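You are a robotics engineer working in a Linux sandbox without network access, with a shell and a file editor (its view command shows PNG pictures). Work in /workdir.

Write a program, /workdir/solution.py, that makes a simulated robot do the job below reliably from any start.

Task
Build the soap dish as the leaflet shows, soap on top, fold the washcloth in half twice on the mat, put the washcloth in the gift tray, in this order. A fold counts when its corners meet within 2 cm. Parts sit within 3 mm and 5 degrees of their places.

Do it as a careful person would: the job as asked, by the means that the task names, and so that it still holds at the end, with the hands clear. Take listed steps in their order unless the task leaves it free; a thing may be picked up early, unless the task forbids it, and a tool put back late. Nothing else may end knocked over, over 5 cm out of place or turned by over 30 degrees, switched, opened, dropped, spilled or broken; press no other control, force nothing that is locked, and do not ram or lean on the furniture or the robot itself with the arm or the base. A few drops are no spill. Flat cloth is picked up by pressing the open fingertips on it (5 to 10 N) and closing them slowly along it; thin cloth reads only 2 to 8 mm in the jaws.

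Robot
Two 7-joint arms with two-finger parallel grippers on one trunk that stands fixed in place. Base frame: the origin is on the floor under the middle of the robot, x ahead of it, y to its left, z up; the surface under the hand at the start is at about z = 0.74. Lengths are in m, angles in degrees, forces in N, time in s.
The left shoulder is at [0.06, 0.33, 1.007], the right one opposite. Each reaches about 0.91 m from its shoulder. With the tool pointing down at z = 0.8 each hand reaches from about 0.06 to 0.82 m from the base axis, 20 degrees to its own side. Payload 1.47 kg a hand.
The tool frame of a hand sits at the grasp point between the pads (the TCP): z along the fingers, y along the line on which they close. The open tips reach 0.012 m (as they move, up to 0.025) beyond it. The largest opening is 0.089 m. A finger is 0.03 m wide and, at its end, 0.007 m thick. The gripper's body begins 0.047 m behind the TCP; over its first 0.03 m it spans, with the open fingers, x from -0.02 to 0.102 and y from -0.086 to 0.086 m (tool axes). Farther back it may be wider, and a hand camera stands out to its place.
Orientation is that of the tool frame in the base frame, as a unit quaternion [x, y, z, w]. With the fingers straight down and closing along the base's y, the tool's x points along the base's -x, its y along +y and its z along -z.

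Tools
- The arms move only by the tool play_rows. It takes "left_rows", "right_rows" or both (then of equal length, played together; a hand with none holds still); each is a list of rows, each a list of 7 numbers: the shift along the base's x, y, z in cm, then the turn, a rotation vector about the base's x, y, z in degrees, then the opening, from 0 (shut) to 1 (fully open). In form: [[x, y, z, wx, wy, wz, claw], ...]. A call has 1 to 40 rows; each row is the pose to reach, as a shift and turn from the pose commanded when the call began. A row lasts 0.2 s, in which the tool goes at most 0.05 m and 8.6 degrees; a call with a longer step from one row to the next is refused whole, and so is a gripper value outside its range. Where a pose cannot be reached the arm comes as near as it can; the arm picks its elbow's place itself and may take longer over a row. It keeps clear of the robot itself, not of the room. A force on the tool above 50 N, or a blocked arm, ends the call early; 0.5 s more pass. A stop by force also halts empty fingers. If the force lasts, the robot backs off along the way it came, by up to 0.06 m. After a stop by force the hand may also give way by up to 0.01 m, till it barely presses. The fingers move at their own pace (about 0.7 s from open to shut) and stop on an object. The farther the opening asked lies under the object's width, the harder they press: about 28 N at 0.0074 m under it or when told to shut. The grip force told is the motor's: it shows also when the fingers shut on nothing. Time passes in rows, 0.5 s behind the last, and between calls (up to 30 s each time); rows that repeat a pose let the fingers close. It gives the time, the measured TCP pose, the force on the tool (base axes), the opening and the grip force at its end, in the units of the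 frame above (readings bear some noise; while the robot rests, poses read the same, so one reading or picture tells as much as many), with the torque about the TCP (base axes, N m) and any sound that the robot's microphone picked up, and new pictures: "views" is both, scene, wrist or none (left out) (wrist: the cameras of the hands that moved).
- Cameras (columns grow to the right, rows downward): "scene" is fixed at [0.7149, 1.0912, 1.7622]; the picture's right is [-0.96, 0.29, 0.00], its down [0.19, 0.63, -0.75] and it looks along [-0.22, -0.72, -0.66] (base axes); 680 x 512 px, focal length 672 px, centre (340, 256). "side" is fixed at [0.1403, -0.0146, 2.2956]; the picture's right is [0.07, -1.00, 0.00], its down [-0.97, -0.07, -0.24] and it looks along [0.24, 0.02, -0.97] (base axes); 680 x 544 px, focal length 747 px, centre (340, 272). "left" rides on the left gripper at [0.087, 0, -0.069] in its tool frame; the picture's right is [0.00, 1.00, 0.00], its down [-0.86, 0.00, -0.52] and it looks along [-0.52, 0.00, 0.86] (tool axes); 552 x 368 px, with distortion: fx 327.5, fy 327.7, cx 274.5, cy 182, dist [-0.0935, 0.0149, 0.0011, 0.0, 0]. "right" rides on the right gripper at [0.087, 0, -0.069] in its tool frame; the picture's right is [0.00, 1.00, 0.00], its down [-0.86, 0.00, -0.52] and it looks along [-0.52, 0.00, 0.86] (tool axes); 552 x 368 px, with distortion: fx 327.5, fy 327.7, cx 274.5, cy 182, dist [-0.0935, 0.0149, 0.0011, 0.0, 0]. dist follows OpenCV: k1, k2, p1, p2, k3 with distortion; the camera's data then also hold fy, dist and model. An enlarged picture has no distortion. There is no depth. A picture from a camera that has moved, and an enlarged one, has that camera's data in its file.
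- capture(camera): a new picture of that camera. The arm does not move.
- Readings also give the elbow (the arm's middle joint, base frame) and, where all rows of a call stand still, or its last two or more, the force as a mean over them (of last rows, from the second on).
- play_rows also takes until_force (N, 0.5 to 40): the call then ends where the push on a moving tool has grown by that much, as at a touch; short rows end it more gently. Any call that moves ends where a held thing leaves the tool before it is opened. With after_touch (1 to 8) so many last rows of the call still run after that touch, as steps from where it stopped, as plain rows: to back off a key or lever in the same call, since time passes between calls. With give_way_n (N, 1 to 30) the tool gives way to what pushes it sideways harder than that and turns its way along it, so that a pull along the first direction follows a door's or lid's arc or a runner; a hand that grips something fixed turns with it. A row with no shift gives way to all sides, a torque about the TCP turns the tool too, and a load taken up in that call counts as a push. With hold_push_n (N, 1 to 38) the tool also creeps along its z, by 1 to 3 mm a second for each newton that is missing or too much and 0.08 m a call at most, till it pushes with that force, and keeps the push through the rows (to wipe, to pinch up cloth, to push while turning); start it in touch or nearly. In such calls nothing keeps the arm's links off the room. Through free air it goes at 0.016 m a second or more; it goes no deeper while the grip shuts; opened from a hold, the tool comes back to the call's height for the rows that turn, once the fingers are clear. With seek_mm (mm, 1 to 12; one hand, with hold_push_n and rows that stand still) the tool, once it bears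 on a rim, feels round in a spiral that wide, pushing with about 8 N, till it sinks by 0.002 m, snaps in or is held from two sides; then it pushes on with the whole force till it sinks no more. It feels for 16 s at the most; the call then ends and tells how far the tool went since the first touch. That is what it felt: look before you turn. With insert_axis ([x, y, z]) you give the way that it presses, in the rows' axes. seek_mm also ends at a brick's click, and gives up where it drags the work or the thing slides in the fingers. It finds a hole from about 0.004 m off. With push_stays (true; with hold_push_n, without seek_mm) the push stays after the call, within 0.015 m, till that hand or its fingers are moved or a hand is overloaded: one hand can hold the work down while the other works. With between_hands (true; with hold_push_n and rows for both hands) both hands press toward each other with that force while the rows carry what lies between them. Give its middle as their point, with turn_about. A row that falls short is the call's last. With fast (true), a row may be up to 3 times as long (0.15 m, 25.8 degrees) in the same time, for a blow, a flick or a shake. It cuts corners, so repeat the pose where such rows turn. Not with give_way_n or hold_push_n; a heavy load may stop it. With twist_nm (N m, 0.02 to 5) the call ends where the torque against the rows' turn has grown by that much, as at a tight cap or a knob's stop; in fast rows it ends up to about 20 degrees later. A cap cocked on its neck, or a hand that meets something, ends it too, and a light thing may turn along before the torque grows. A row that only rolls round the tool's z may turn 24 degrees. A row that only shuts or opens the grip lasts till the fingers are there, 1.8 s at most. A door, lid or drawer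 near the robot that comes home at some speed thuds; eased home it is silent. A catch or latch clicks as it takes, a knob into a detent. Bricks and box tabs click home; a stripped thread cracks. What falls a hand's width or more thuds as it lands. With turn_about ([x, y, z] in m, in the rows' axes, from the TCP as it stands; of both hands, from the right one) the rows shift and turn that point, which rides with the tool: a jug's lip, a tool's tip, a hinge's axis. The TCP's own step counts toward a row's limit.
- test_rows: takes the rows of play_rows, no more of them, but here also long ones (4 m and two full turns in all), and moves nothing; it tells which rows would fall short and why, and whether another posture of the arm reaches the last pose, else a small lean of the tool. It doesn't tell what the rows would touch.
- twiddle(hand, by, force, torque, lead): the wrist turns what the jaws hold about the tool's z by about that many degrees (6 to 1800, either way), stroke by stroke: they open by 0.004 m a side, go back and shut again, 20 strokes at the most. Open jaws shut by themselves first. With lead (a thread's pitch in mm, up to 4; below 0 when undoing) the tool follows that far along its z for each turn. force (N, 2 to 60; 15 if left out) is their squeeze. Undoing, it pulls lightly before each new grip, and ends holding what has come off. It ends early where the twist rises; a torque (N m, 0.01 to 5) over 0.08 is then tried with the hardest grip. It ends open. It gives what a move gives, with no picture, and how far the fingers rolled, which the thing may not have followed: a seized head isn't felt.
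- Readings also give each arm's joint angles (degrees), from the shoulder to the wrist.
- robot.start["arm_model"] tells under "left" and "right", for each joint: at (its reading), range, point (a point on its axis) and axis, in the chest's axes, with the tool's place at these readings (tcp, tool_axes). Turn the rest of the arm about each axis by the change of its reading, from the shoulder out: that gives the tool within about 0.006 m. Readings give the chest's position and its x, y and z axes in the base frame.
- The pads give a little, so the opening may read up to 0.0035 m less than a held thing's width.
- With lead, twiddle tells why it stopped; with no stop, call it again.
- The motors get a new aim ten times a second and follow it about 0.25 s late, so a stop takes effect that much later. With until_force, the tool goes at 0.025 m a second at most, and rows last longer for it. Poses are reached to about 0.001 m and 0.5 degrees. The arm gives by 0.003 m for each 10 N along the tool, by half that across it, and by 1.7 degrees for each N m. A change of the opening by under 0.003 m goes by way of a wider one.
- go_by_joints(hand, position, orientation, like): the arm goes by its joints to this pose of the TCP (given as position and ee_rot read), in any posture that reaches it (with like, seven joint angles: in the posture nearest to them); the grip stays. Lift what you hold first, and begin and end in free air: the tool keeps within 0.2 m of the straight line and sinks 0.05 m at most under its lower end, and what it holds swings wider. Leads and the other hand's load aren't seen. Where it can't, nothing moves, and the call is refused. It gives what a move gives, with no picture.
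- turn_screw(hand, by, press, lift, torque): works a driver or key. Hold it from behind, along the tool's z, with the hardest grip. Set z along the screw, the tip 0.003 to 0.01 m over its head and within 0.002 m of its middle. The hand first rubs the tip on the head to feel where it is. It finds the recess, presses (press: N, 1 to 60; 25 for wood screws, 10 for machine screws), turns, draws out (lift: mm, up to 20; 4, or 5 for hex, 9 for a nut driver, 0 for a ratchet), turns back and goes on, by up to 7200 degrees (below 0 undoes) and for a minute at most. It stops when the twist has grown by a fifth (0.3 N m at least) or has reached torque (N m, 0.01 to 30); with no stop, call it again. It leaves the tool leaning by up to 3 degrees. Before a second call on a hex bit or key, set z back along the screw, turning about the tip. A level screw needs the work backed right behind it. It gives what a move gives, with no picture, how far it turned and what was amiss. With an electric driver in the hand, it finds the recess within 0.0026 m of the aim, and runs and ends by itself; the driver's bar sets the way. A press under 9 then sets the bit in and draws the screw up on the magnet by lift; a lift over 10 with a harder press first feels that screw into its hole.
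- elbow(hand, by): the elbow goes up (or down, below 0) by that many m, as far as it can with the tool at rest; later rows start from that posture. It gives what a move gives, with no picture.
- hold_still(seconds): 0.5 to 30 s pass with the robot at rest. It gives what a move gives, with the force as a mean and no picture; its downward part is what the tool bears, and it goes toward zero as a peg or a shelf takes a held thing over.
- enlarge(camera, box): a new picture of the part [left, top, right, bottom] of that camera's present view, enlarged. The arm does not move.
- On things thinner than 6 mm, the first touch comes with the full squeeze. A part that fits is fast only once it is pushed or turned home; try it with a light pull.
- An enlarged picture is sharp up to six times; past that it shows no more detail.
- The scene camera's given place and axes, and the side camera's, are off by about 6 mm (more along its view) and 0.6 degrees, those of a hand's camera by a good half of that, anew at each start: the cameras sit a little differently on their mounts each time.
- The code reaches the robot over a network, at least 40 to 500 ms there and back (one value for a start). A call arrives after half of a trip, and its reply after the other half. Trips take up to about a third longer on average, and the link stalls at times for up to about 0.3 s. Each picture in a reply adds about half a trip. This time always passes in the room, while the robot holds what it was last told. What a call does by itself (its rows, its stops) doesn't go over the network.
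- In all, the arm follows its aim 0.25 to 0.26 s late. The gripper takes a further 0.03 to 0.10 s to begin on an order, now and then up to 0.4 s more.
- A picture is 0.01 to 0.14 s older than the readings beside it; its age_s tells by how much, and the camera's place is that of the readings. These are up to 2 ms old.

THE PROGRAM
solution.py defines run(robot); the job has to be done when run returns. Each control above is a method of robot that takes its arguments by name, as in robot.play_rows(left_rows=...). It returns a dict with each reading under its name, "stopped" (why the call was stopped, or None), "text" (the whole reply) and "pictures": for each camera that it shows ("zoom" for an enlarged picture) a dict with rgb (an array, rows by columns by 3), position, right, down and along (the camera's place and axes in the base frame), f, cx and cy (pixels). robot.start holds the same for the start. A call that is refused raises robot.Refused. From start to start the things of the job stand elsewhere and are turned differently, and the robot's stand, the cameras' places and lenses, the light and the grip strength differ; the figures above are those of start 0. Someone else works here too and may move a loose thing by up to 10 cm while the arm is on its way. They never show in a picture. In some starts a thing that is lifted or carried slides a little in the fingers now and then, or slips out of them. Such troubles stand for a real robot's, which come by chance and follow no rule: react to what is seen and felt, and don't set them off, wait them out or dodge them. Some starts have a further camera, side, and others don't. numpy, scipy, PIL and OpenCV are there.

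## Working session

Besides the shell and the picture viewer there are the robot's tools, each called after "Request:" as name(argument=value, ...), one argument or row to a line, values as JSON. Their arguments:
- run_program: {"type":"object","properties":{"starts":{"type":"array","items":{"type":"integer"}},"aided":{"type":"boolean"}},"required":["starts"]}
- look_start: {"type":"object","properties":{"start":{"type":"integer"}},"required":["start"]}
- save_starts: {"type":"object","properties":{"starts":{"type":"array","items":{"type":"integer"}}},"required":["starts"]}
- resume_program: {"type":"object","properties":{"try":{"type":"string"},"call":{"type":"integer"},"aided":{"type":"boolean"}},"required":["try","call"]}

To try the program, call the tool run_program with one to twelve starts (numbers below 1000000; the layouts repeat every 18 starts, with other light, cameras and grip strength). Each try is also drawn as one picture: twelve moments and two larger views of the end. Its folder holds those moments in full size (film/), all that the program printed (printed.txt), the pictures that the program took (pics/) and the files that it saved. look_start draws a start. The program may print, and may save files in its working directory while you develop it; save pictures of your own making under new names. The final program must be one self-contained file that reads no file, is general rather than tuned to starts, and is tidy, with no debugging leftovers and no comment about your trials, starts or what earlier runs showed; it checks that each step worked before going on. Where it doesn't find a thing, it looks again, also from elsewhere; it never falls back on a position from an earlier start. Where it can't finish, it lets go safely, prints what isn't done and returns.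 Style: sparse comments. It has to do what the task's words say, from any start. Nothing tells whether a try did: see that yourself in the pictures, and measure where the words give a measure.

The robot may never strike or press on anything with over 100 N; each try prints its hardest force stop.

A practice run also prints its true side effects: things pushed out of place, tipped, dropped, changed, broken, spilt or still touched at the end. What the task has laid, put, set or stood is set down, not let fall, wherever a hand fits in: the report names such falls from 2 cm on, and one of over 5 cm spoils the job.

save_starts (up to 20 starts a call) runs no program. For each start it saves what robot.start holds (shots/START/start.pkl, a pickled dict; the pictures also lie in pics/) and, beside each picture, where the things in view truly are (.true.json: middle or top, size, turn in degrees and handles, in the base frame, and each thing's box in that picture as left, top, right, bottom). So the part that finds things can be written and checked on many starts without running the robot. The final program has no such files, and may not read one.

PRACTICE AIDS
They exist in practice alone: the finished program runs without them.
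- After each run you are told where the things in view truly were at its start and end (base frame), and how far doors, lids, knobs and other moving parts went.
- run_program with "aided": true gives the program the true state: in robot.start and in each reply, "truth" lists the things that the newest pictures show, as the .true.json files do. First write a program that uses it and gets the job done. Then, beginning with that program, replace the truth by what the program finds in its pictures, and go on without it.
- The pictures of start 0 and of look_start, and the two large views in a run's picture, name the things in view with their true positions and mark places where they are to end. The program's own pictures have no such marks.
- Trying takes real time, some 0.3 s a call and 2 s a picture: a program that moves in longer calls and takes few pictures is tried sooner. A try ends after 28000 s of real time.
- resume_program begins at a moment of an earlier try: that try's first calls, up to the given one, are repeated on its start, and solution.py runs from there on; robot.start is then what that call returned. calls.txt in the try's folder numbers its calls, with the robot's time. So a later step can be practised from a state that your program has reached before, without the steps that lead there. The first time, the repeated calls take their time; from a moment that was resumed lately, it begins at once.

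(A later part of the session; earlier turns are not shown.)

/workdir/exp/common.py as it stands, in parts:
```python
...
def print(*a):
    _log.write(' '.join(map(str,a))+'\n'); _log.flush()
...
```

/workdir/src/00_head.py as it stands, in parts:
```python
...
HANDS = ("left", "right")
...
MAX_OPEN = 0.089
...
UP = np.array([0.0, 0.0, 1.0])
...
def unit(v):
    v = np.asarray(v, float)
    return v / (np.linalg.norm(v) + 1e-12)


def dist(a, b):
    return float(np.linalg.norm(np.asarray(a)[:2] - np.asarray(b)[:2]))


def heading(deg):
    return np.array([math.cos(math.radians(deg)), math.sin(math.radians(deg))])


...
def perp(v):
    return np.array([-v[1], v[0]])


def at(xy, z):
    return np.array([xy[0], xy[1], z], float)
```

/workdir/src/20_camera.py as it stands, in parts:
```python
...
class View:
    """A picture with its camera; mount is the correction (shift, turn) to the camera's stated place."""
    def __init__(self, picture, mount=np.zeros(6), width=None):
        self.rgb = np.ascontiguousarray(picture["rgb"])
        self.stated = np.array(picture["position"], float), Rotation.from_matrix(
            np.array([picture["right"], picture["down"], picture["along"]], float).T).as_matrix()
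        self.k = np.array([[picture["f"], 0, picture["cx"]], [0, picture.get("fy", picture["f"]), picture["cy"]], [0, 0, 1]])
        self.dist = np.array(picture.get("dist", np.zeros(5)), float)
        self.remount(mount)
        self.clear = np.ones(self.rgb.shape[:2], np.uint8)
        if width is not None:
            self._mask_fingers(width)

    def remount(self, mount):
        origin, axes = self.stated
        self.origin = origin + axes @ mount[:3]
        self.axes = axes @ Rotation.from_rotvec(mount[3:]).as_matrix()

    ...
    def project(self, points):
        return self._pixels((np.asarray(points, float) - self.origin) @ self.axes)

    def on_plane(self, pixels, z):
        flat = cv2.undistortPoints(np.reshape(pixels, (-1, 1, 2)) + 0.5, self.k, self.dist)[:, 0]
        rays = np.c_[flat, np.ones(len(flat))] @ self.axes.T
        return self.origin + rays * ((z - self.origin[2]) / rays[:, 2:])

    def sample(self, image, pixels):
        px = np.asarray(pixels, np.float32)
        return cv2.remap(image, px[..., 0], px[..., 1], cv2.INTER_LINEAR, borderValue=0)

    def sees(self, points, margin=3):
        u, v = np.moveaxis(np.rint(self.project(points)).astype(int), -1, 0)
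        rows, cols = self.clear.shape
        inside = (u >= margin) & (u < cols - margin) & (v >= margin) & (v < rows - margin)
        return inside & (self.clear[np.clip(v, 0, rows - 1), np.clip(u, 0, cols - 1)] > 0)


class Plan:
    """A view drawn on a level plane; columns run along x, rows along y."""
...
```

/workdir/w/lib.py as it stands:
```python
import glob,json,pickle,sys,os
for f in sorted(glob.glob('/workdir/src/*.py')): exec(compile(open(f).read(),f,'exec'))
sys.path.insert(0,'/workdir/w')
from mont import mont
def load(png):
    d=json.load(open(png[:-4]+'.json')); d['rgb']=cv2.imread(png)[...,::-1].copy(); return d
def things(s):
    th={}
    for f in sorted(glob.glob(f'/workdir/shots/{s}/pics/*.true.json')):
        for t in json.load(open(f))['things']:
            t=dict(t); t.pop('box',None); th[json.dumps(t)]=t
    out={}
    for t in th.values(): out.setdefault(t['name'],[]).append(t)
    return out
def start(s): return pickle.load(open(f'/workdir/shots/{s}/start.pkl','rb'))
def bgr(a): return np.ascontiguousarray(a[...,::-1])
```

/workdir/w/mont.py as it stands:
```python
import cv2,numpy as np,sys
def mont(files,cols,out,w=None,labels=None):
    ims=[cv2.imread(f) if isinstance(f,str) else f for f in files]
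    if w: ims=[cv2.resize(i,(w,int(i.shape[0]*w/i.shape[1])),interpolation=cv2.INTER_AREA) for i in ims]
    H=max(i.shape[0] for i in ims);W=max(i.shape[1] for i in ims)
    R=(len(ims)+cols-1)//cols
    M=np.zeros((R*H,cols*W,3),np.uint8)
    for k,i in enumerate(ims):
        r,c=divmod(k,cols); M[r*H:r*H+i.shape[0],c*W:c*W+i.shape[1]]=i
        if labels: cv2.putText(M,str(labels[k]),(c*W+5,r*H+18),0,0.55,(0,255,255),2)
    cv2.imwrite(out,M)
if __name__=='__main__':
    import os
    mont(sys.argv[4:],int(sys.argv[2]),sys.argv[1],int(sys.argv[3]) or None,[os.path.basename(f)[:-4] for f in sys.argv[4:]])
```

View /workdir/w/a.png

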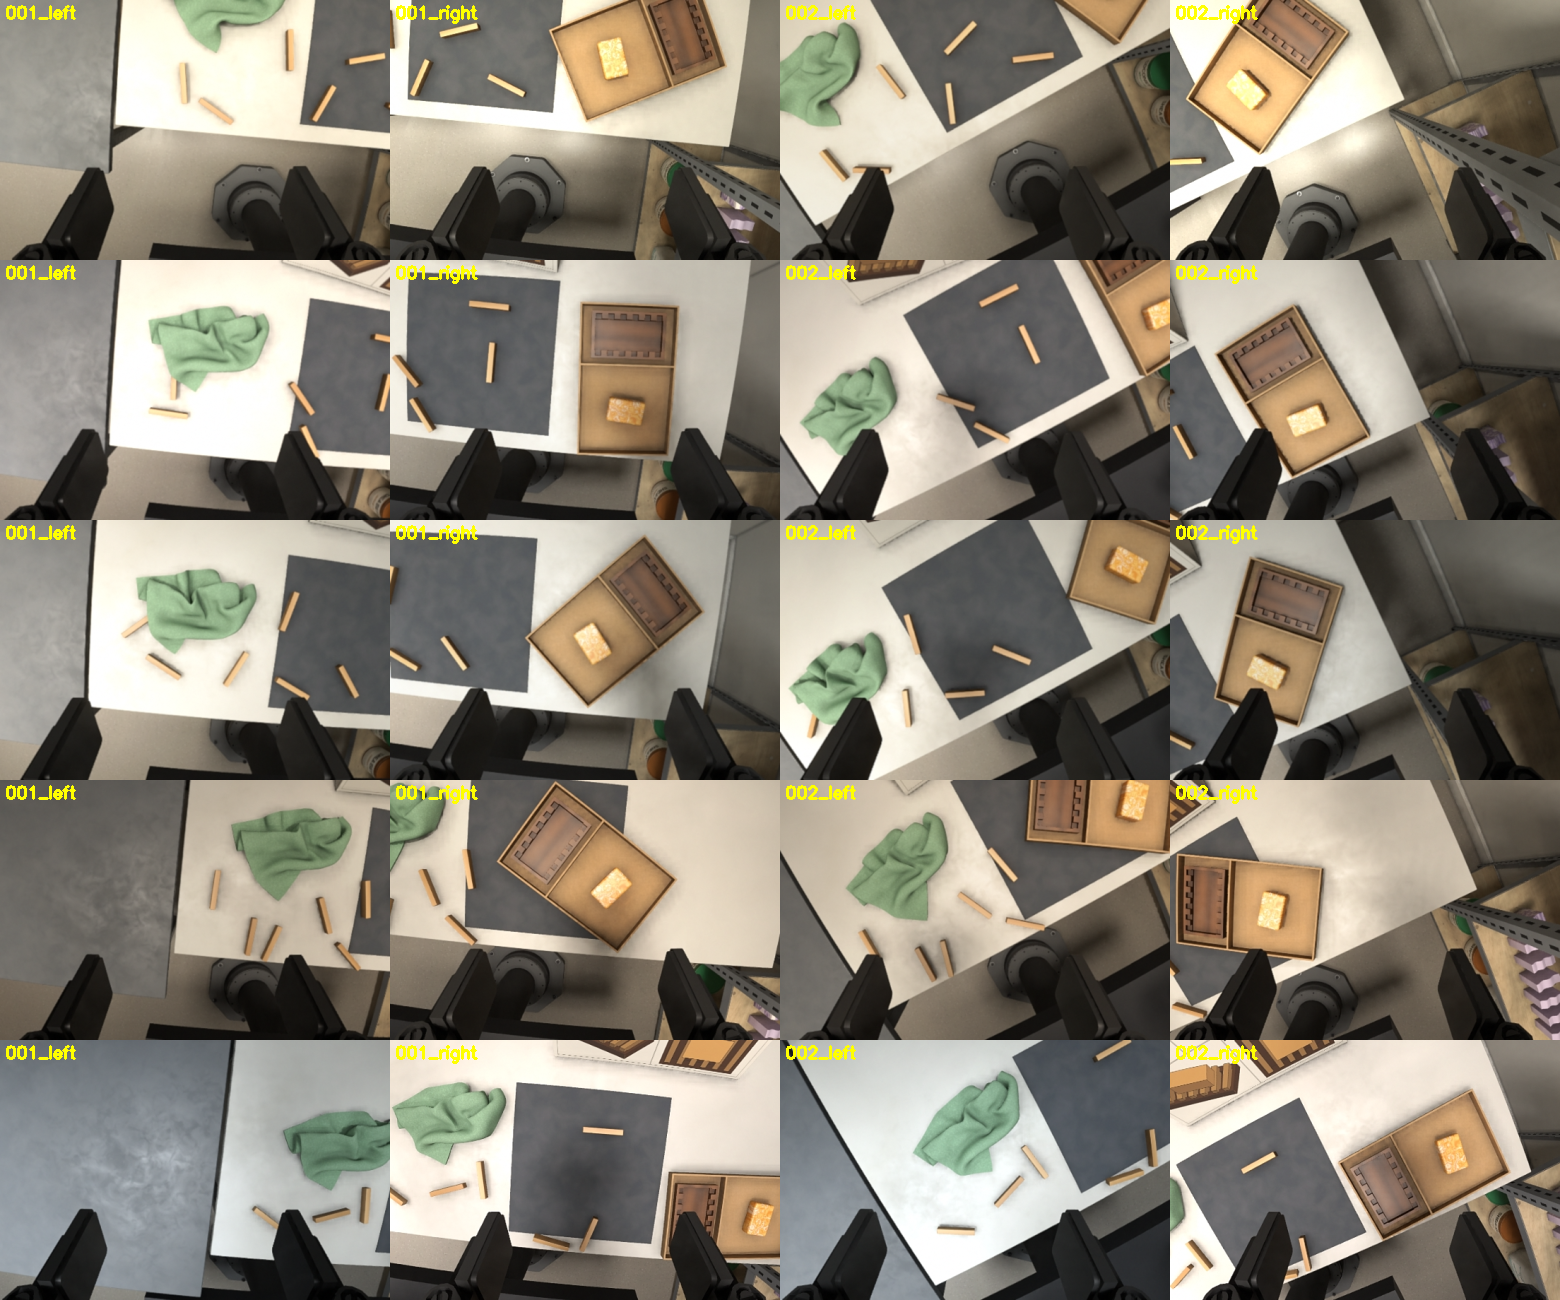

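```bash
cd /workdir && cat > src/25_fitting.py <<'E'
# ---------------------------------------------------------------- fitting known shapes

@dataclass
class Spot:
    """The middle of a thing's top face and the heading of its own x."""
    p: np.ndarray
    yaw: float
    score: float = 0.0

    @property
    def frame(self):
        return self.p, Rotation.from_euler("z", self.yaw, degrees=True).as_matrix()

    def point(self, along, across=0.0, up=0.0):
        return self.p + self.frame[1] @ [along, across, up]

    def local(self, xy):
        return (np.asarray(xy)[..., :2] - self.p[:2]) @ self.frame[1][:2, :2]

    def outside(self, xy, size):
        """Signed distance from a rectangle of that size."""
        over = np.abs(self.local(xy)) - np.asarray(size[:2]) / 2
        return np.linalg.norm(np.maximum(over, 0), axis=-1) + np.minimum(over.max(-1), 0)


def rim(corners, z=0.0, spacing=0.002):
    """Rows of point and outward normal along a top face's edges; the face lies to the left of the way round."""
    rows = []
    for a, b in zip(corners, np.roll(corners, -1, 0)):
        n = max(1, round(dist(a, b) / spacing))
        rows += [[*(a + (b - a) * t), z, *-perp(unit(b - a)), 0] for t in (np.arange(n) + 0.5) / n]
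    return np.array(rows)


def rectangle(size, centre=(0, 0)):
    return np.array([[1, 1], [-1, 1], [-1, -1], [1, -1]]) * np.asarray(size[:2]) / 2 + centre


def edge_strength(slope, walled):
    """A wall in sight is darker than the top face; elsewhere any change of colour counts."""
    return np.where(walled, np.maximum(-slope.mean(-1), 0), np.sqrt((slope ** 2).mean(-1)))


def search_edges(view, shape, guess, span, turns):
    """The best place for the shape within span of the guess, among these turns."""
    cell = np.linalg.norm(view.origin - guess.p) / view.k[0, 0]
    plan = Plan(view, guess.p, np.linalg.norm(shape[:, :2], axis=1).max() + span + 0.02, guess.p[2], cell)
    image = cv2.GaussianBlur(view.sample(view.log, plan.pixels), (0, 0), 0.7)
    slope_y, slope_x = (g * plan.seen[..., None] for g in np.gradient(image, axis=(0, 1)))
    steps = np.arange(-round(span / cell), round(span / cell) + 1)
    shifts = np.stack(np.meshgrid(steps, steps), -1).reshape(-1, 2)
    best = replace(guess, score=-1)
    for turn in turns:
        origin, axes = replace(guess, yaw=guess.yaw + turn).frame
        points, normals = origin + shape[:, :3] @ axes.T, shape[:, 3:] @ axes.T
        rays = points - view.origin
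        cells = np.rint(plan.cells(view.origin + rays * (plan.z - view.origin[2]) / rays[:, 2:])).astype(int)
        kinds, kind = np.unique(np.c_[normals[:, :2].round(3), (normals * rays).sum(1) < -0.02], axis=0, return_inverse=True)
        maps = np.array([np.tanh(edge_strength(slope_x * nx + slope_y * ny, walled) / 0.08) for nx, ny, walled in kinds], np.float32)
        index = np.ravel_multi_index((kind.ravel(), cells[:, 1], cells[:, 0]), maps.shape, mode="clip")
        scores = maps.take(index + (shifts @ [1, maps.shape[2]])[:, None], mode="clip").mean(1)
        scores /= max(view.sees(points).mean(), 0.4)
        if scores.max() > best.score:
            best = Spot(guess.p + at(shifts[scores.argmax()] * cell, 0), guess.yaw + turn, float(scores.max()))
    return best


def find_edges(view, shape, frame, reach):
    """For the shape's points in sight: the nearest edge in the picture, its normal and its weight."""
    origin, axes = frame
    points, normals = origin + shape[:, :3] @ axes.T, shape[:, 3:] @ axes.T
    keep = view.sees(points, 6)
    points, normals = points[keep], normals[keep]
    if not keep.any():
        return shape[keep], np.zeros((0, 2)), np.zeros((0, 2)), np.zeros(0)
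    pixels = view.project(points)
    along = view.project(points + 0.001 * np.cross(axes[:, 2], normals)) - pixels
    across = along[:, ::-1] * [1, -1] / np.linalg.norm(along, axis=1, keepdims=True)
    across *= np.sign((across * (view.project(points + 0.001 * normals) - pixels)).sum(1, keepdims=True))
    steps = np.arange(-reach, reach + 0.01, 0.25)
    probe = pixels[:, None] + across[:, None] * steps[:, None]
    slope = (view.sample(view.log, probe + 0.7 * across[:, None]) - view.sample(view.log, probe - 0.7 * across[:, None])) / 1.4
    strength = edge_strength(slope, ((normals * (points - view.origin)).sum(1) < -0.02)[:, None])
    peaks = (strength >= ndimage.maximum_filter1d(strength, 3, axis=1)) & (np.abs(steps) < reach - 0.1)
    weights = np.tanh(strength / 0.06) * peaks
    k = (weights * np.exp(-0.5 * (steps / reach) ** 2)).argmax(1)
    return shape[keep], pixels + across * steps[k, None], across, weights[np.arange(len(k)), k]


def fit_edges(views, shape, frame_of, sigma, with_mount=False, reaches=(3, 2, 1.5), firsts=None):
    """Least squares on frame_of's arguments, which start at 0; gives them and how well the edges bear them out."""
    n = len(sigma)
    sigma = np.r_[sigma, [0.004] * 3 + [0.005] * 3] if with_mount else np.asarray(sigma)

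    def errors(x):
        if with_mount:
            for view in views:
                view.remount(x[n:] * sigma[n:])
        origin, axes = frame_of(*(x * sigma)[:n])
        return [((view.project(origin + rows[:, :3] @ axes.T) - pixels) * across).sum(1)
                for view, (rows, pixels, across, _) in zip(views, found)]

    def residuals(x):
        e = np.concatenate(errors(x))
        return np.r_[weight ** 0.5 * np.sign(e) * np.sqrt(np.log1p((e / 0.7) ** 2)), x]

    x = np.zeros(len(sigma))
    for reach in reaches:
        frames = firsts or [frame_of(*(x * sigma)[:n])] * len(views)
        found, firsts = [find_edges(view, shape, frame, reach) for view, frame in zip(views, frames)], None
        weight = np.concatenate([f[3] for f in found])
        x = optimize.least_squares(residuals, x, diff_step=None, max_nfev=25, xtol=1e-4).x
    support = (weight * (np.abs(np.concatenate(errors(x))) < 1)).sum() / max(len(weight), 0.3 * len(shape))
    return x * sigma, float(support)


def fit_spot(views, shape, guess, height=1e-5, **options):
    def moved(x, y, z, turn):
        return Spot(guess.p + [x, y, z], guess.yaw + turn)

    x, support = fit_edges(views, shape, lambda *x: moved(*x).frame, [0.01, 0.01, height, 5], **options)
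    return replace(moved(*x[:4]), score=support), x[4:]


def match_boxes(layers, cell, yaws):
    """Scores, by yaw, of rectangles laid over maps; a layer is (map, size, size of a hole or None)."""
    out = []
    half = int(max(math.hypot(*size[:2]) for _, size, _ in layers) / 2 / cell) + 1
    grid = np.stack(np.meshgrid(*[np.arange(-half, half + 1) * cell] * 2), -1)
    for yaw in yaws:
        def cover(size):
            return np.clip(0.5 - Spot(np.zeros(3), yaw).outside(grid, size) / cell, 0, 1)

        score = 0
        for image, size, hole in layers:
            kernel = cover(size) - (0 if hole is None else cover(hole))
            score = score + cv2.filter2D(np.float32(image), -1, np.float32(kernel / kernel.sum()), borderType=cv2.BORDER_CONSTANT)
        out.append(score)
    return np.array(out)
E
python3 - <<'E'
s=open('/workdir/src/20_camera.py').read()
s=s.replace("""        self.remount(mount)
""","""        self.log = cv2.GaussianBlur(np.log(self.rgb.astype(np.float32) + 25), (0, 0), 0.6)
        self.remount(mount)
""")
open('/workdir/src/20_camera.py','w').write(s)
E
cat >> w/lib.py <<'E'
def rtruth(run):
    th={}
    for f in sorted(glob.glob(run+'/r*.pkl')):
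        for t in pickle.load(open(f,'rb'))['truth']:
            t=dict(t); t.pop('box',None); th[json.dumps(t)]=t
    out={}
    for t in th.values(): out.setdefault(t['name'],[]).append(t)
    return out
def views(run,hand,**k): return [View(load(f),width=MAX_OPEN,**k) for f in sorted(glob.glob(f'{run}/pics/*_{hand}.png'))]
def draw(v,shape,frame,box=None,scale=3,col=(0,255,0),im=None):
    if im is None: im=cv2.resize(bgr(v.rgb),None,fx=scale,fy=scale,interpolation=cv2.INTER_CUBIC)
    px=(v.project(frame[0]+shape[:,:3]@frame[1].T)+.5)*scale-.5
    for p in px: cv2.circle(im,(int(p[0]*16),int(p[1]*16)),10,col,-1,cv2.LINE_AA,4)
    if box: 
        lo=np.maximum(px.min(0)-box,0).astype(int); hi=(px.max(0)+box).astype(int); return im[lo[1]:hi[1],lo[0]:hi[0]]
    return im
def sheet(ims,cols,w,out='/workdir/w/a.png',h=None):
    h=h or int(max(i.shape[0]*w/i.shape[1] for i in ims)); cells=[]
    for i in ims:
        k=min(w/i.shape[1],h/i.shape[0]); j=cv2.resize(i,None,fx=k,fy=k,interpolation=cv2.INTER_AREA)[:h,:w]; c=np.zeros((h,w,3),np.uint8); c[:j.shape[0],:j.shape[1]]=j; cells.append(c)
    cells+=[cells[0]*0]*(-len(cells)%cols)
    cv2.imwrite(out,np.vstack([np.hstack(cells[i:i+cols]) for i in range(0,len(cells),cols)]))
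E
cat > w/t4.py <<'E'
exec(open('/workdir/w/lib.py').read())
import time
def dish_rim(pw=0.0135,py=0.0447,hy=0.033,hx=0.073):
    side=[(hx,hy)]
    for c in np.arange(0.065,-0.07,-0.026): side+=[(c+pw/2,hy),(c+pw/2,py),(c-pw/2,py),(c-pw/2,hy)]
    side=np.array(side+[(-hx,hy)])
    return np.r_[rim(rectangle((.16,.1))),rim(np.r_[side,-side][::-1])]
DISH=dish_rim(); ims=[]
for run in sorted(glob.glob('runs/026_*')):
    T=rtruth(run)
    if 'soap dish' not in T: continue
    d=T['soap dish'][0]; g=Spot(np.array(d['centre'])+[0,0,.008],d['yaw']); V=views(run,'right')[3:]; t0=time.time()
    S=[search_edges(v,DISH,g,0.012,np.arange(-4,4.1,1)) for v in V]
    S=[fit_spot([v],DISH,s,0.004)[0] for v,s in zip(V,S)]
    s,m=fit_spot(V,DISH,S[0],0.002,with_mount=True,firsts=[q.frame for q in S],reaches=(1.5,1.5,1.5))
    print(run[-8:],np.round((s.p-g.p)*1000,1),round(s.yaw-g.yaw,1),'sup',round(s.score,2),[round(q.score,2) for q in S],'mount',np.round(m[:3]*1000,1),np.round(np.degrees(m[3:]),2),round(time.time()-t0,1))
    if len(ims)<6: ims+=[draw(v,DISH,s.frame,20,4) for v in V[1:]]
sheet(ims,3,520,h=520)
E
python3 w/t4.py
```

```text
6_start1 [-0.5 -1.1  2.8] -0.0 sup 0.8 [0.78, 0.77, 0.83] mount [ 0.3 -0.1 -0.1] [ 0.02 -0.07  0.01] 2.7
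_start11 [ 0.9 -0.   4.4] 0.3 sup 0.86 [0.87, 0.87, 0.85] mount [4.7 0.4 0.3] [-0.1  -0.14 -0.01] 2.8
_start12 [-0.2  0.5 -7. ] -0.3 sup 0.9 [0.9, 0.72, 0.84] mount [ 3.8 -0.   0.3] [0.11 0.08 0.  ] 3.7
_start14 [-0.6 -6.1 -9.8] 0.4 sup 0.55 [0.93, 0.46, 0.32] mount [12.7  5.1 -0.1] [ 1.86 -2.17 -0.27] 2.7
_start16 [-0.7 -0.  -4.5] 0.2 sup 0.87 [0.9, 0.83, 0.86] mount [3.1 0.6 0.2] [-0.02 -0.05  0.01] 2.5
6_start2 [-0.4 -0.3 -1.9] -0.1 sup 0.9 [0.89, 0.89, 0.93] mount [-1.5  1.   0.7] [-0.1   0.07 -0.05] 2.4
6_start3 [-0.5 -0.5 -2.6] 0.4 sup 0.84 [0.88, 0.83, 0.83] mount [ 1.  -3.4 -0.2] [-0.25 -0.18 -0.11] 2.4
6_start4 [-0.3 -0.5 -2.4] -0.2 sup 0.89 [0.89, 0.86, 0.89] mount [2.9 0.5 0.3] [-0.33 -0.41 -0.  ] 2.1
6_start6 [ 0.9  1.  -5.8] -0.3 sup 0.88 [0.89, 0.9, 0.87] mount [2.  1.2 0.3] [ 0.21 -0.38 -0.06] 1.9
6_start7 [0.3 1.4 3. ] -0.1 sup 0.91 [0.89, 0.92, 0.91] mount [-4.1  1.4 -5. ] [ 0.1  -0.46  0.46] 2.0
6_start9 [ 1.  -0.3 -0.1] 0.4 sup 0.81 [0.84, 0.77, 0.8] mount [2.3 1.5 0.5] [ 0.24 -0.24 -0.05] 2.2
```

View /workdir/w/a.png

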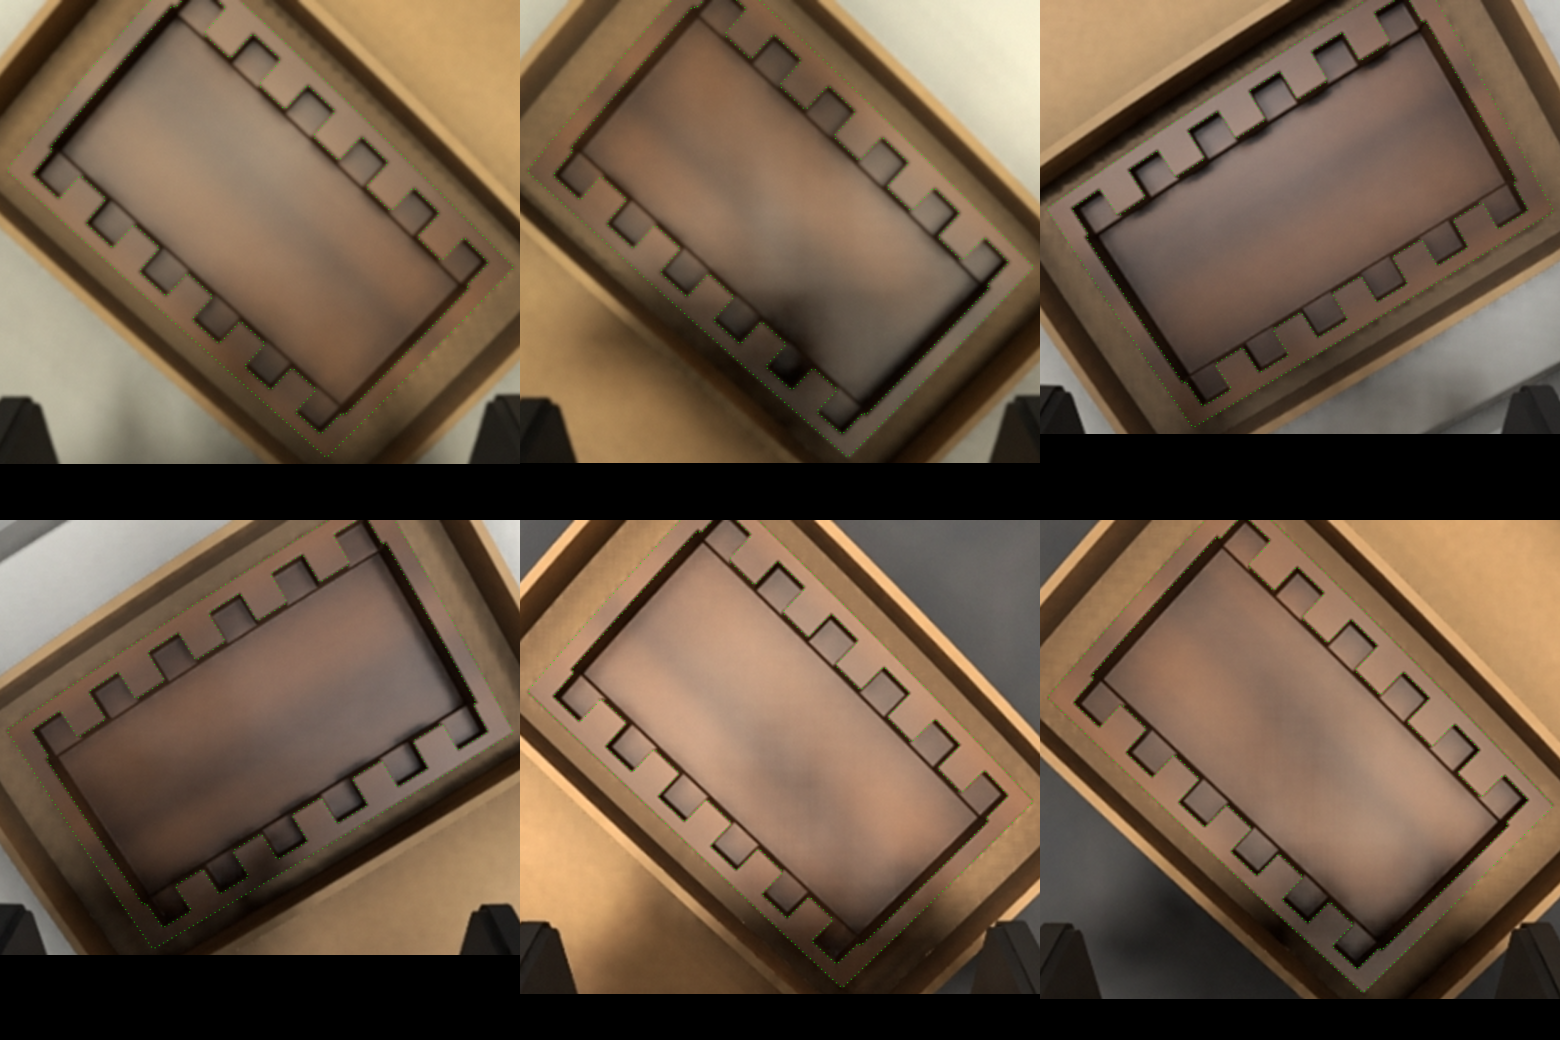

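```bash
cd /workdir && python3 - <<'E'
s=open('src/25_fitting.py').read()
a=s.index("    def errors(x):"); b=s.index("def fit_spot")
s=s[:a]+'''    def errors(x):
        if with_mount:
            for view in views:
                view.remount(x[n:] * sigma[n:])
        origin, axes = frame_of(*(x * sigma)[:n])
        return np.concatenate([((view.project(origin + rows[:, :3] @ axes.T) - pixels) * across).sum(1)
                               for view, (rows, pixels, across, _) in zip(views, found)])

    x = np.zeros(len(sigma))
    for reach in reaches:
        frames = firsts or [frame_of(*(x * sigma)[:n])] * len(views)
        found, firsts = [find_edges(view, shape, frame, reach) for view, frame in zip(views, frames)], None
        weight = np.concatenate([f[3] for f in found])
        for scale in (8, 2, 1, 0.7, 0.7):
            e = errors(x)
            slopes = np.array([(errors(x + d) - e) / 0.01 for d in 0.01 * np.eye(len(x))])
            w = 0.3 * weight / (1 + (e / scale) ** 2)
            x = x - np.linalg.solve((slopes * w) @ slopes.T + np.eye(len(x)), slopes @ (w * e) + x)
        e = errors(x)
    return x * sigma, float((weight * (np.abs(e) < 1)).sum() / max(len(weight), 0.3 * len(shape)))


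'''+s[b:]
s=s.replace("def search_edges(view, shape, guess, span, turns):","def search_edges(view, shape, guess, span, turns, heights=(0,)):").replace("among these turns.","among these turns and heights.")
s=s.replace("""    for turn in turns:
        origin, axes = replace(guess, yaw=guess.yaw + turn).frame""","""    for turn, height in itertools.product(turns, heights):
        origin, axes = Spot(guess.p + UP * height, guess.yaw + turn).frame""").replace("at(shifts[scores.argmax()] * cell, 0)","at(shifts[scores.argmax()] * cell, height)")
open('src/25_fitting.py','w').write(s)
s=open('w/t4.py').read()
s=s.replace("np.arange(-4,4.1,1))","np.arange(-4,4.1,1),(-.008,-.004,0,.004,.008))").replace("fit_spot(V,DISH,S[0],0.002","fit_spot(V,DISH,replace(S[0],p=at(S[0].p,.761)),0.001")
s=s.replace("    if len(ims)<6","""    for v in V:
        rows,px,ac,w=find_edges(v,DISH,s.frame,2); q=s.local(v.on_plane(px,s.p[2])); wall=((rows[:,3:]@s.frame[1].T)*(s.p+rows[:,:3]@s.frame[1].T-v.origin)).sum(1)<-.02
        ALL.append(np.c_[rows,((q-rows[:,:2])*rows[:,3:5]).sum(1),w,wall])
    if len(ims)<0""").replace("ims=[]","ims=[];ALL=[]").replace("sheet(ims,3,520,h=520)","""R=np.concatenate(ALL); R=R[R[:,7]>.7]; x,y=np.abs(R[:,0]),np.abs(R[:,1]); nx=np.abs(R[:,3])>.5
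for n,m in(('out x',x>.0799),('out y',y>.0499),('hx',nx&(abs(x-.073)<1e-4)),('hy',~nx&(abs(y-.033)<1e-4)),('py',~nx&(abs(y-.0447)<1e-4)),('pw',nx&(y>.033)&(x<.0725))):
    print(n,[ (int((m&(R[:,8]==k)).sum()),round(np.median(R[m&(R[:,8]==k),6])*1000,2)) for k in(0,1)])""")
open('w/t4.py','w').write(s)
E
python3 w/t4.py 2>&1 | grep -v -i warn
```

```text
  return _methods._mean(a, axis=axis, dtype=dtype,
  ret = ret.dtype.type(ret / rcount)
6_start1 [-0.5 -1.1  0.2] -0.0 sup 0.8 [0.78, 0.77, 0.83] mount [ 0.3 -0.4  2.5] [ 0.02 -0.08 -0.01] 10.9
_start11 [ 0.9 -0.   1.2] 0.3 sup 0.86 [0.87, 0.87, 0.85] mount [4.7 0.  3.4] [-0.09 -0.13 -0.02] 11.9
_start12 [-0.2  0.6 -1.3] -0.3 sup 0.9 [0.9, 0.89, 0.9] mount [ 3.8  0.7 -5.3] [0.1  0.08 0.01] 12.2
_start14 [-0.5 -0.3  0.3] 0.4 sup 0.89 [0.92, 0.84, 0.88] mount [ -4.1  -2.  -10.6] [-0.19 -0.05 -0.01] 11.8
_start16 [-0.7 -0.1 -1.2] 0.2 sup 0.86 [0.92, 0.83, 0.85] mount [ 3.  1. -3.] [-0.03 -0.02 -0.  ] 12.2
6_start2 [-0.4 -0.3  0.8] -0.2 sup 0.9 [0.89, 0.88, 0.94] mount [-1.5  1.4 -2. ] [-0.1   0.06 -0.  ] 12.3
6_start3 [-0.5 -0.5  0.8] 0.4 sup 0.84 [0.88, 0.82, 0.83] mount [ 0.9 -2.9 -3.6] [-0.23 -0.17 -0.04] 13.0
6_start4 [-0.3 -0.5  0.8] -0.2 sup 0.89 [0.89, 0.86, 0.9] mount [ 2.8  1.  -2.8] [-0.32 -0.38 -0.03] 12.7
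6_start6 [ 0.9  1.  -1.3] -0.3 sup 0.88 [0.88, 0.91, 0.87] mount [ 1.9  1.7 -4.2] [ 0.19 -0.36 -0.06] 13.1
6_start7 [0.2 1.5 0.2] 0.3 sup 0.91 [0.89, 0.92, 0.91] mount [-4.4  0.6 -2.3] [-0.01 -0.36  0.03] 14.1
6_start9 [ 1.  -0.3 -0.9] 0.4 sup 0.81 [0.84, 0.78, 0.8] mount [2.2 1.3 1.3] [ 0.21 -0.22 -0.03] 13.1
out x [(1161, np.float64(-0.0)), (0, np.float64(nan))]
out y [(4482, np.float64(-0.23)), (0, np.float64(nan))]
hx [(0, np.float64(nan)), (2080, np.float64(-0.14))]
hy [(31, np.float64(-0.41)), (2071, np.float64(-0.15))]
py [(38, np.float64(0.0)), (2668, np.float64(0.0))]
pw [(2484, np.float64(-0.0)), (1899, np.float64(0.14))]
```

```bash
cd /workdir
python3 - <<'E'
s=open('src/25_fitting.py').read()
a=s.index("    best = replace(guess, score=-1)"); b=s.index("        scores /= max(")
s=s[:a]+'''    directions = [heading(guess.yaw + 15 * k) for k in range(24)]
    maps = np.zeros((2, 24, *plan.seen.shape), np.float32)
    best, drawn = replace(guess, score=-1), set()
    for turn, height in itertools.product(turns, heights):
        origin, axes = Spot(guess.p + UP * height, guess.yaw + turn).frame
        points, normals = origin + shape[:, :3] @ axes.T, shape[:, 3:] @ axes.T
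        rays = points - view.origin
        walled = ((normals * rays).sum(1) < -0.02).astype(int)
        facing = (normals[:, :2] @ np.transpose(directions)).argmax(1)
        for w, k in set(zip(walled, facing)) - drawn:
            maps[w, k] = np.tanh(edge_strength(slope_x * directions[k][0] + slope_y * directions[k][1], w) / 0.08)
            drawn.add((w, k))
        cells = np.rint(plan.cells(view.origin + rays * (plan.z - view.origin[2]) / rays[:, 2:])).astype(int)
        index = np.ravel_multi_index((walled, facing, cells[:, 1], cells[:, 0]), maps.shape, mode="clip")
        scores = maps.take(index + (shifts @ [1, maps.shape[3]])[:, None], mode="clip").mean(1)
'''+s[b:]
s=s.replace("cell = np.linalg.norm(view.origin - guess.p) / view.k[0, 0]","cell = max(np.linalg.norm(view.origin - guess.p) / view.k[0, 0], span / 25)")
open('src/25_fitting.py','w').write(s)
E
cat > w/t5.py <<'E'
exec(open('/workdir/w/lib.py').read())
def cast_of(rgbs):
    rgb=np.concatenate([cv2.blur(r,(5,5))[::3,::3].reshape(-1,3) for r in rgbs]); rgb=rgb[(rgb.max(1)<250)&(rgb[:,1]>50)]
    log=np.log(rgb+2.); ab=np.c_[log[:,0]-log[:,1],log[:,1]-log[:,2]]; c=np.array([0,0.03])
    for r in(.2,.12,.09,.09): c=np.median(ab[np.linalg.norm(ab-c,axis=1)<r],0)
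    return c
for run in sorted(glob.glob('runs/026_*')):
    T=rtruth(run); m=np.array(T['mat'][0]['top'])
    for h in HANDS:
        V=views(run,h)[1:3]; c=cast_of([v.rgb for v in V]); out=[]
        P={'table':[m+[x,y,0] for x in(-.2,) for y in np.arange(-.5,.5,.05)],'mat':[m+[x,y,0] for x in(-.1,0,.1) for y in(0,.07,.14)],
           'slat':[np.array(t['centre'])+[0,0,.008] for t in T['slat']],'cloth':[np.array(T['washcloth'][0]['centre'])+[x,y,0] for x in(-.02,.02) for y in(-.03,0,.03)],
           'tray':[np.array(T['gift tray inside'][0]['top'])+at(.07*heading(k),0) for k in range(0,360,45)],'soap':[np.array(T['orange soap'][0]['centre'])+at(.015*heading(k),.013) for k in range(0,360,45)]}
        for n,p in P.items():
            p=np.array(p); q=np.concatenate([v.sample(cv2.blur(v.rgb,(3,3)),v.project(p)[None])[0][v.sees(p)] for v in V])
            if len(q): L=np.log(q+2.); out.append(f"{n} {np.median(L[:,0]-L[:,1])-c[0]:5.2f} {np.median(L[:,1]-L[:,2])-c[1]:5.2f} {np.median(q[:,1]):3.0f}")
        print(run[14:].ljust(2),h[0],np.round(c,2),'|'.join(out))
E
python3 w/t5.py
```

```text
1  l [0.05 0.11] table  0.01  0.01 191|mat -0.03 -0.06  72|slat  0.19  0.24 151|cloth -0.25  0.20 122|tray  0.20  0.31 130
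1  r [0.03 0.13] table -0.01 -0.01 206|mat -0.04 -0.08  80|slat  0.20  0.31 155|tray  0.19  0.29 138|soap  0.16  0.28 192
11 l [0.02 0.02] table  0.00  0.00 230|mat -0.03 -0.08  92|slat  0.19  0.27 192|cloth -0.23  0.17 162|tray  0.20  0.28 167
11 r [0.01 0.03] table -0.01 -0.02 220|mat -0.06 -0.10  90|slat  0.21  0.31  94|tray  0.19  0.27 150|soap  0.14  0.27 211
12 l [0.06 0.1 ] table  0.01  0.01 200|mat -0.02 -0.06  87|slat  0.19  0.23 150|cloth -0.23  0.20 131|tray  0.21  0.30 158|soap  0.17  0.45 198
12 r [0.07 0.11] table -0.00 -0.01 211|mat -0.03 -0.07  94|slat  0.20  0.28 168|cloth -0.25  0.19 146|tray  0.20  0.29 162|soap  0.04  0.26 228
14 l [-0.05 -0.04] table  0.04  0.05 218|mat -0.01 -0.03  82|slat  0.22  0.34 162|cloth -0.23  0.24 128
14 r [0.05 0.06] table  0.00 -0.00 207|mat -0.04 -0.08 100|slat  0.15  0.17 149|cloth -0.25  0.18 160|tray  0.19  0.28 156|soap  0.21  0.50 191
16 l [0.02 0.08] table  0.00  0.00 209|mat -0.02 -0.07  80|slat  0.18  0.23 148|cloth -0.23  0.19 141|tray  0.20  0.30 148|soap  0.23  0.51 186
16 r [0.04 0.08] table -0.01 -0.03 246|mat -0.04 -0.07 104|slat  0.16  0.23 204|tray  0.20  0.28 164|soap  0.08  0.19 208
2  l [0.02 0.03] table  0.02  0.05 236|mat -0.01 -0.03  96|slat  0.19  0.28 193|cloth -0.21  0.23 160|tray  0.22  0.34 165|soap  0.17  0.49 207
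2  r [0.03 0.07] table  0.06  0.06 188|mat -0.04 -0.08  96|slat  0.16  0.26 198|tray  0.19  0.28 155|soap  0.14  0.25 198
3  l [0.03 0.04] table  0.01  0.01 219|mat -0.04 -0.08  86|slat  0.18  0.22 182|cloth -0.24  0.19 159
3  r [0.02 0.05] table -0.02 -0.02 227|mat -0.06 -0.10 100|slat  0.14  0.23 197|tray  0.19  0.27 150|soap  0.17  0.30 203
4  l [0.02 0.07] table -0.00  0.00 219|mat -0.02 -0.07  84|slat  0.16  0.24 168|cloth -0.21  0.18 172|tray  0.19  0.30 136|soap  0.26  0.58 170
4  r [0.02 0.06] table -0.01 -0.02 216|mat -0.04 -0.07  97|slat  0.09  0.18 204|tray  0.19  0.27 148|soap  0.12  0.25 210
5  l [0.04 0.09] table  0.01  0.01 230|mat -0.01 -0.04  96|slat  0.14  0.23 199|cloth -0.20  0.19 175|tray  0.21  0.31 154
5  r [0.06 0.13] table -0.06 -0.13 255|mat -0.03 -0.09 114|slat  0.02  0.23 236|tray  0.17  0.26 194|soap -0.05  0.24 252
6  l [0.01 0.03] table  0.00  0.02 222|mat -0.04 -0.06  80|slat  0.18  0.23 166|cloth -0.24  0.19 142|tray  0.20  0.32 152
6  r [0.03 0.08] table -0.01 -0.02 218|mat -0.05 -0.11  86|slat  0.17  0.21 179|tray  0.19  0.28 139|soap  0.21  0.40 186
7  l [0.01 0.01] table  0.01  0.01 222|mat -0.03 -0.07  94|slat  0.19  0.25 172|cloth -0.25  0.19 139|tray  0.21  0.28 188|soap  0.08  0.42 230
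7  r [0.02 0.03] table -0.00  0.00 213|mat -0.05 -0.10  92|slat  0.15  0.18 185|tray  0.19  0.27 146|soap  0.12  0.28 205
9  l [0.07 0.07] table -0.02  0.02 221|mat  0.01 -0.02 100|slat  0.11  0.25 198|cloth -0.19  0.22 153|tray  0.21  0.34 159|soap  0.07  0.30 197
9  r [0.1  0.15] table -0.08 -0.08 232|mat -0.03 -0.08 102|slat  0.02  0.18 200|tray  0.18  0.26 160|soap -0.03  0.15 220
```

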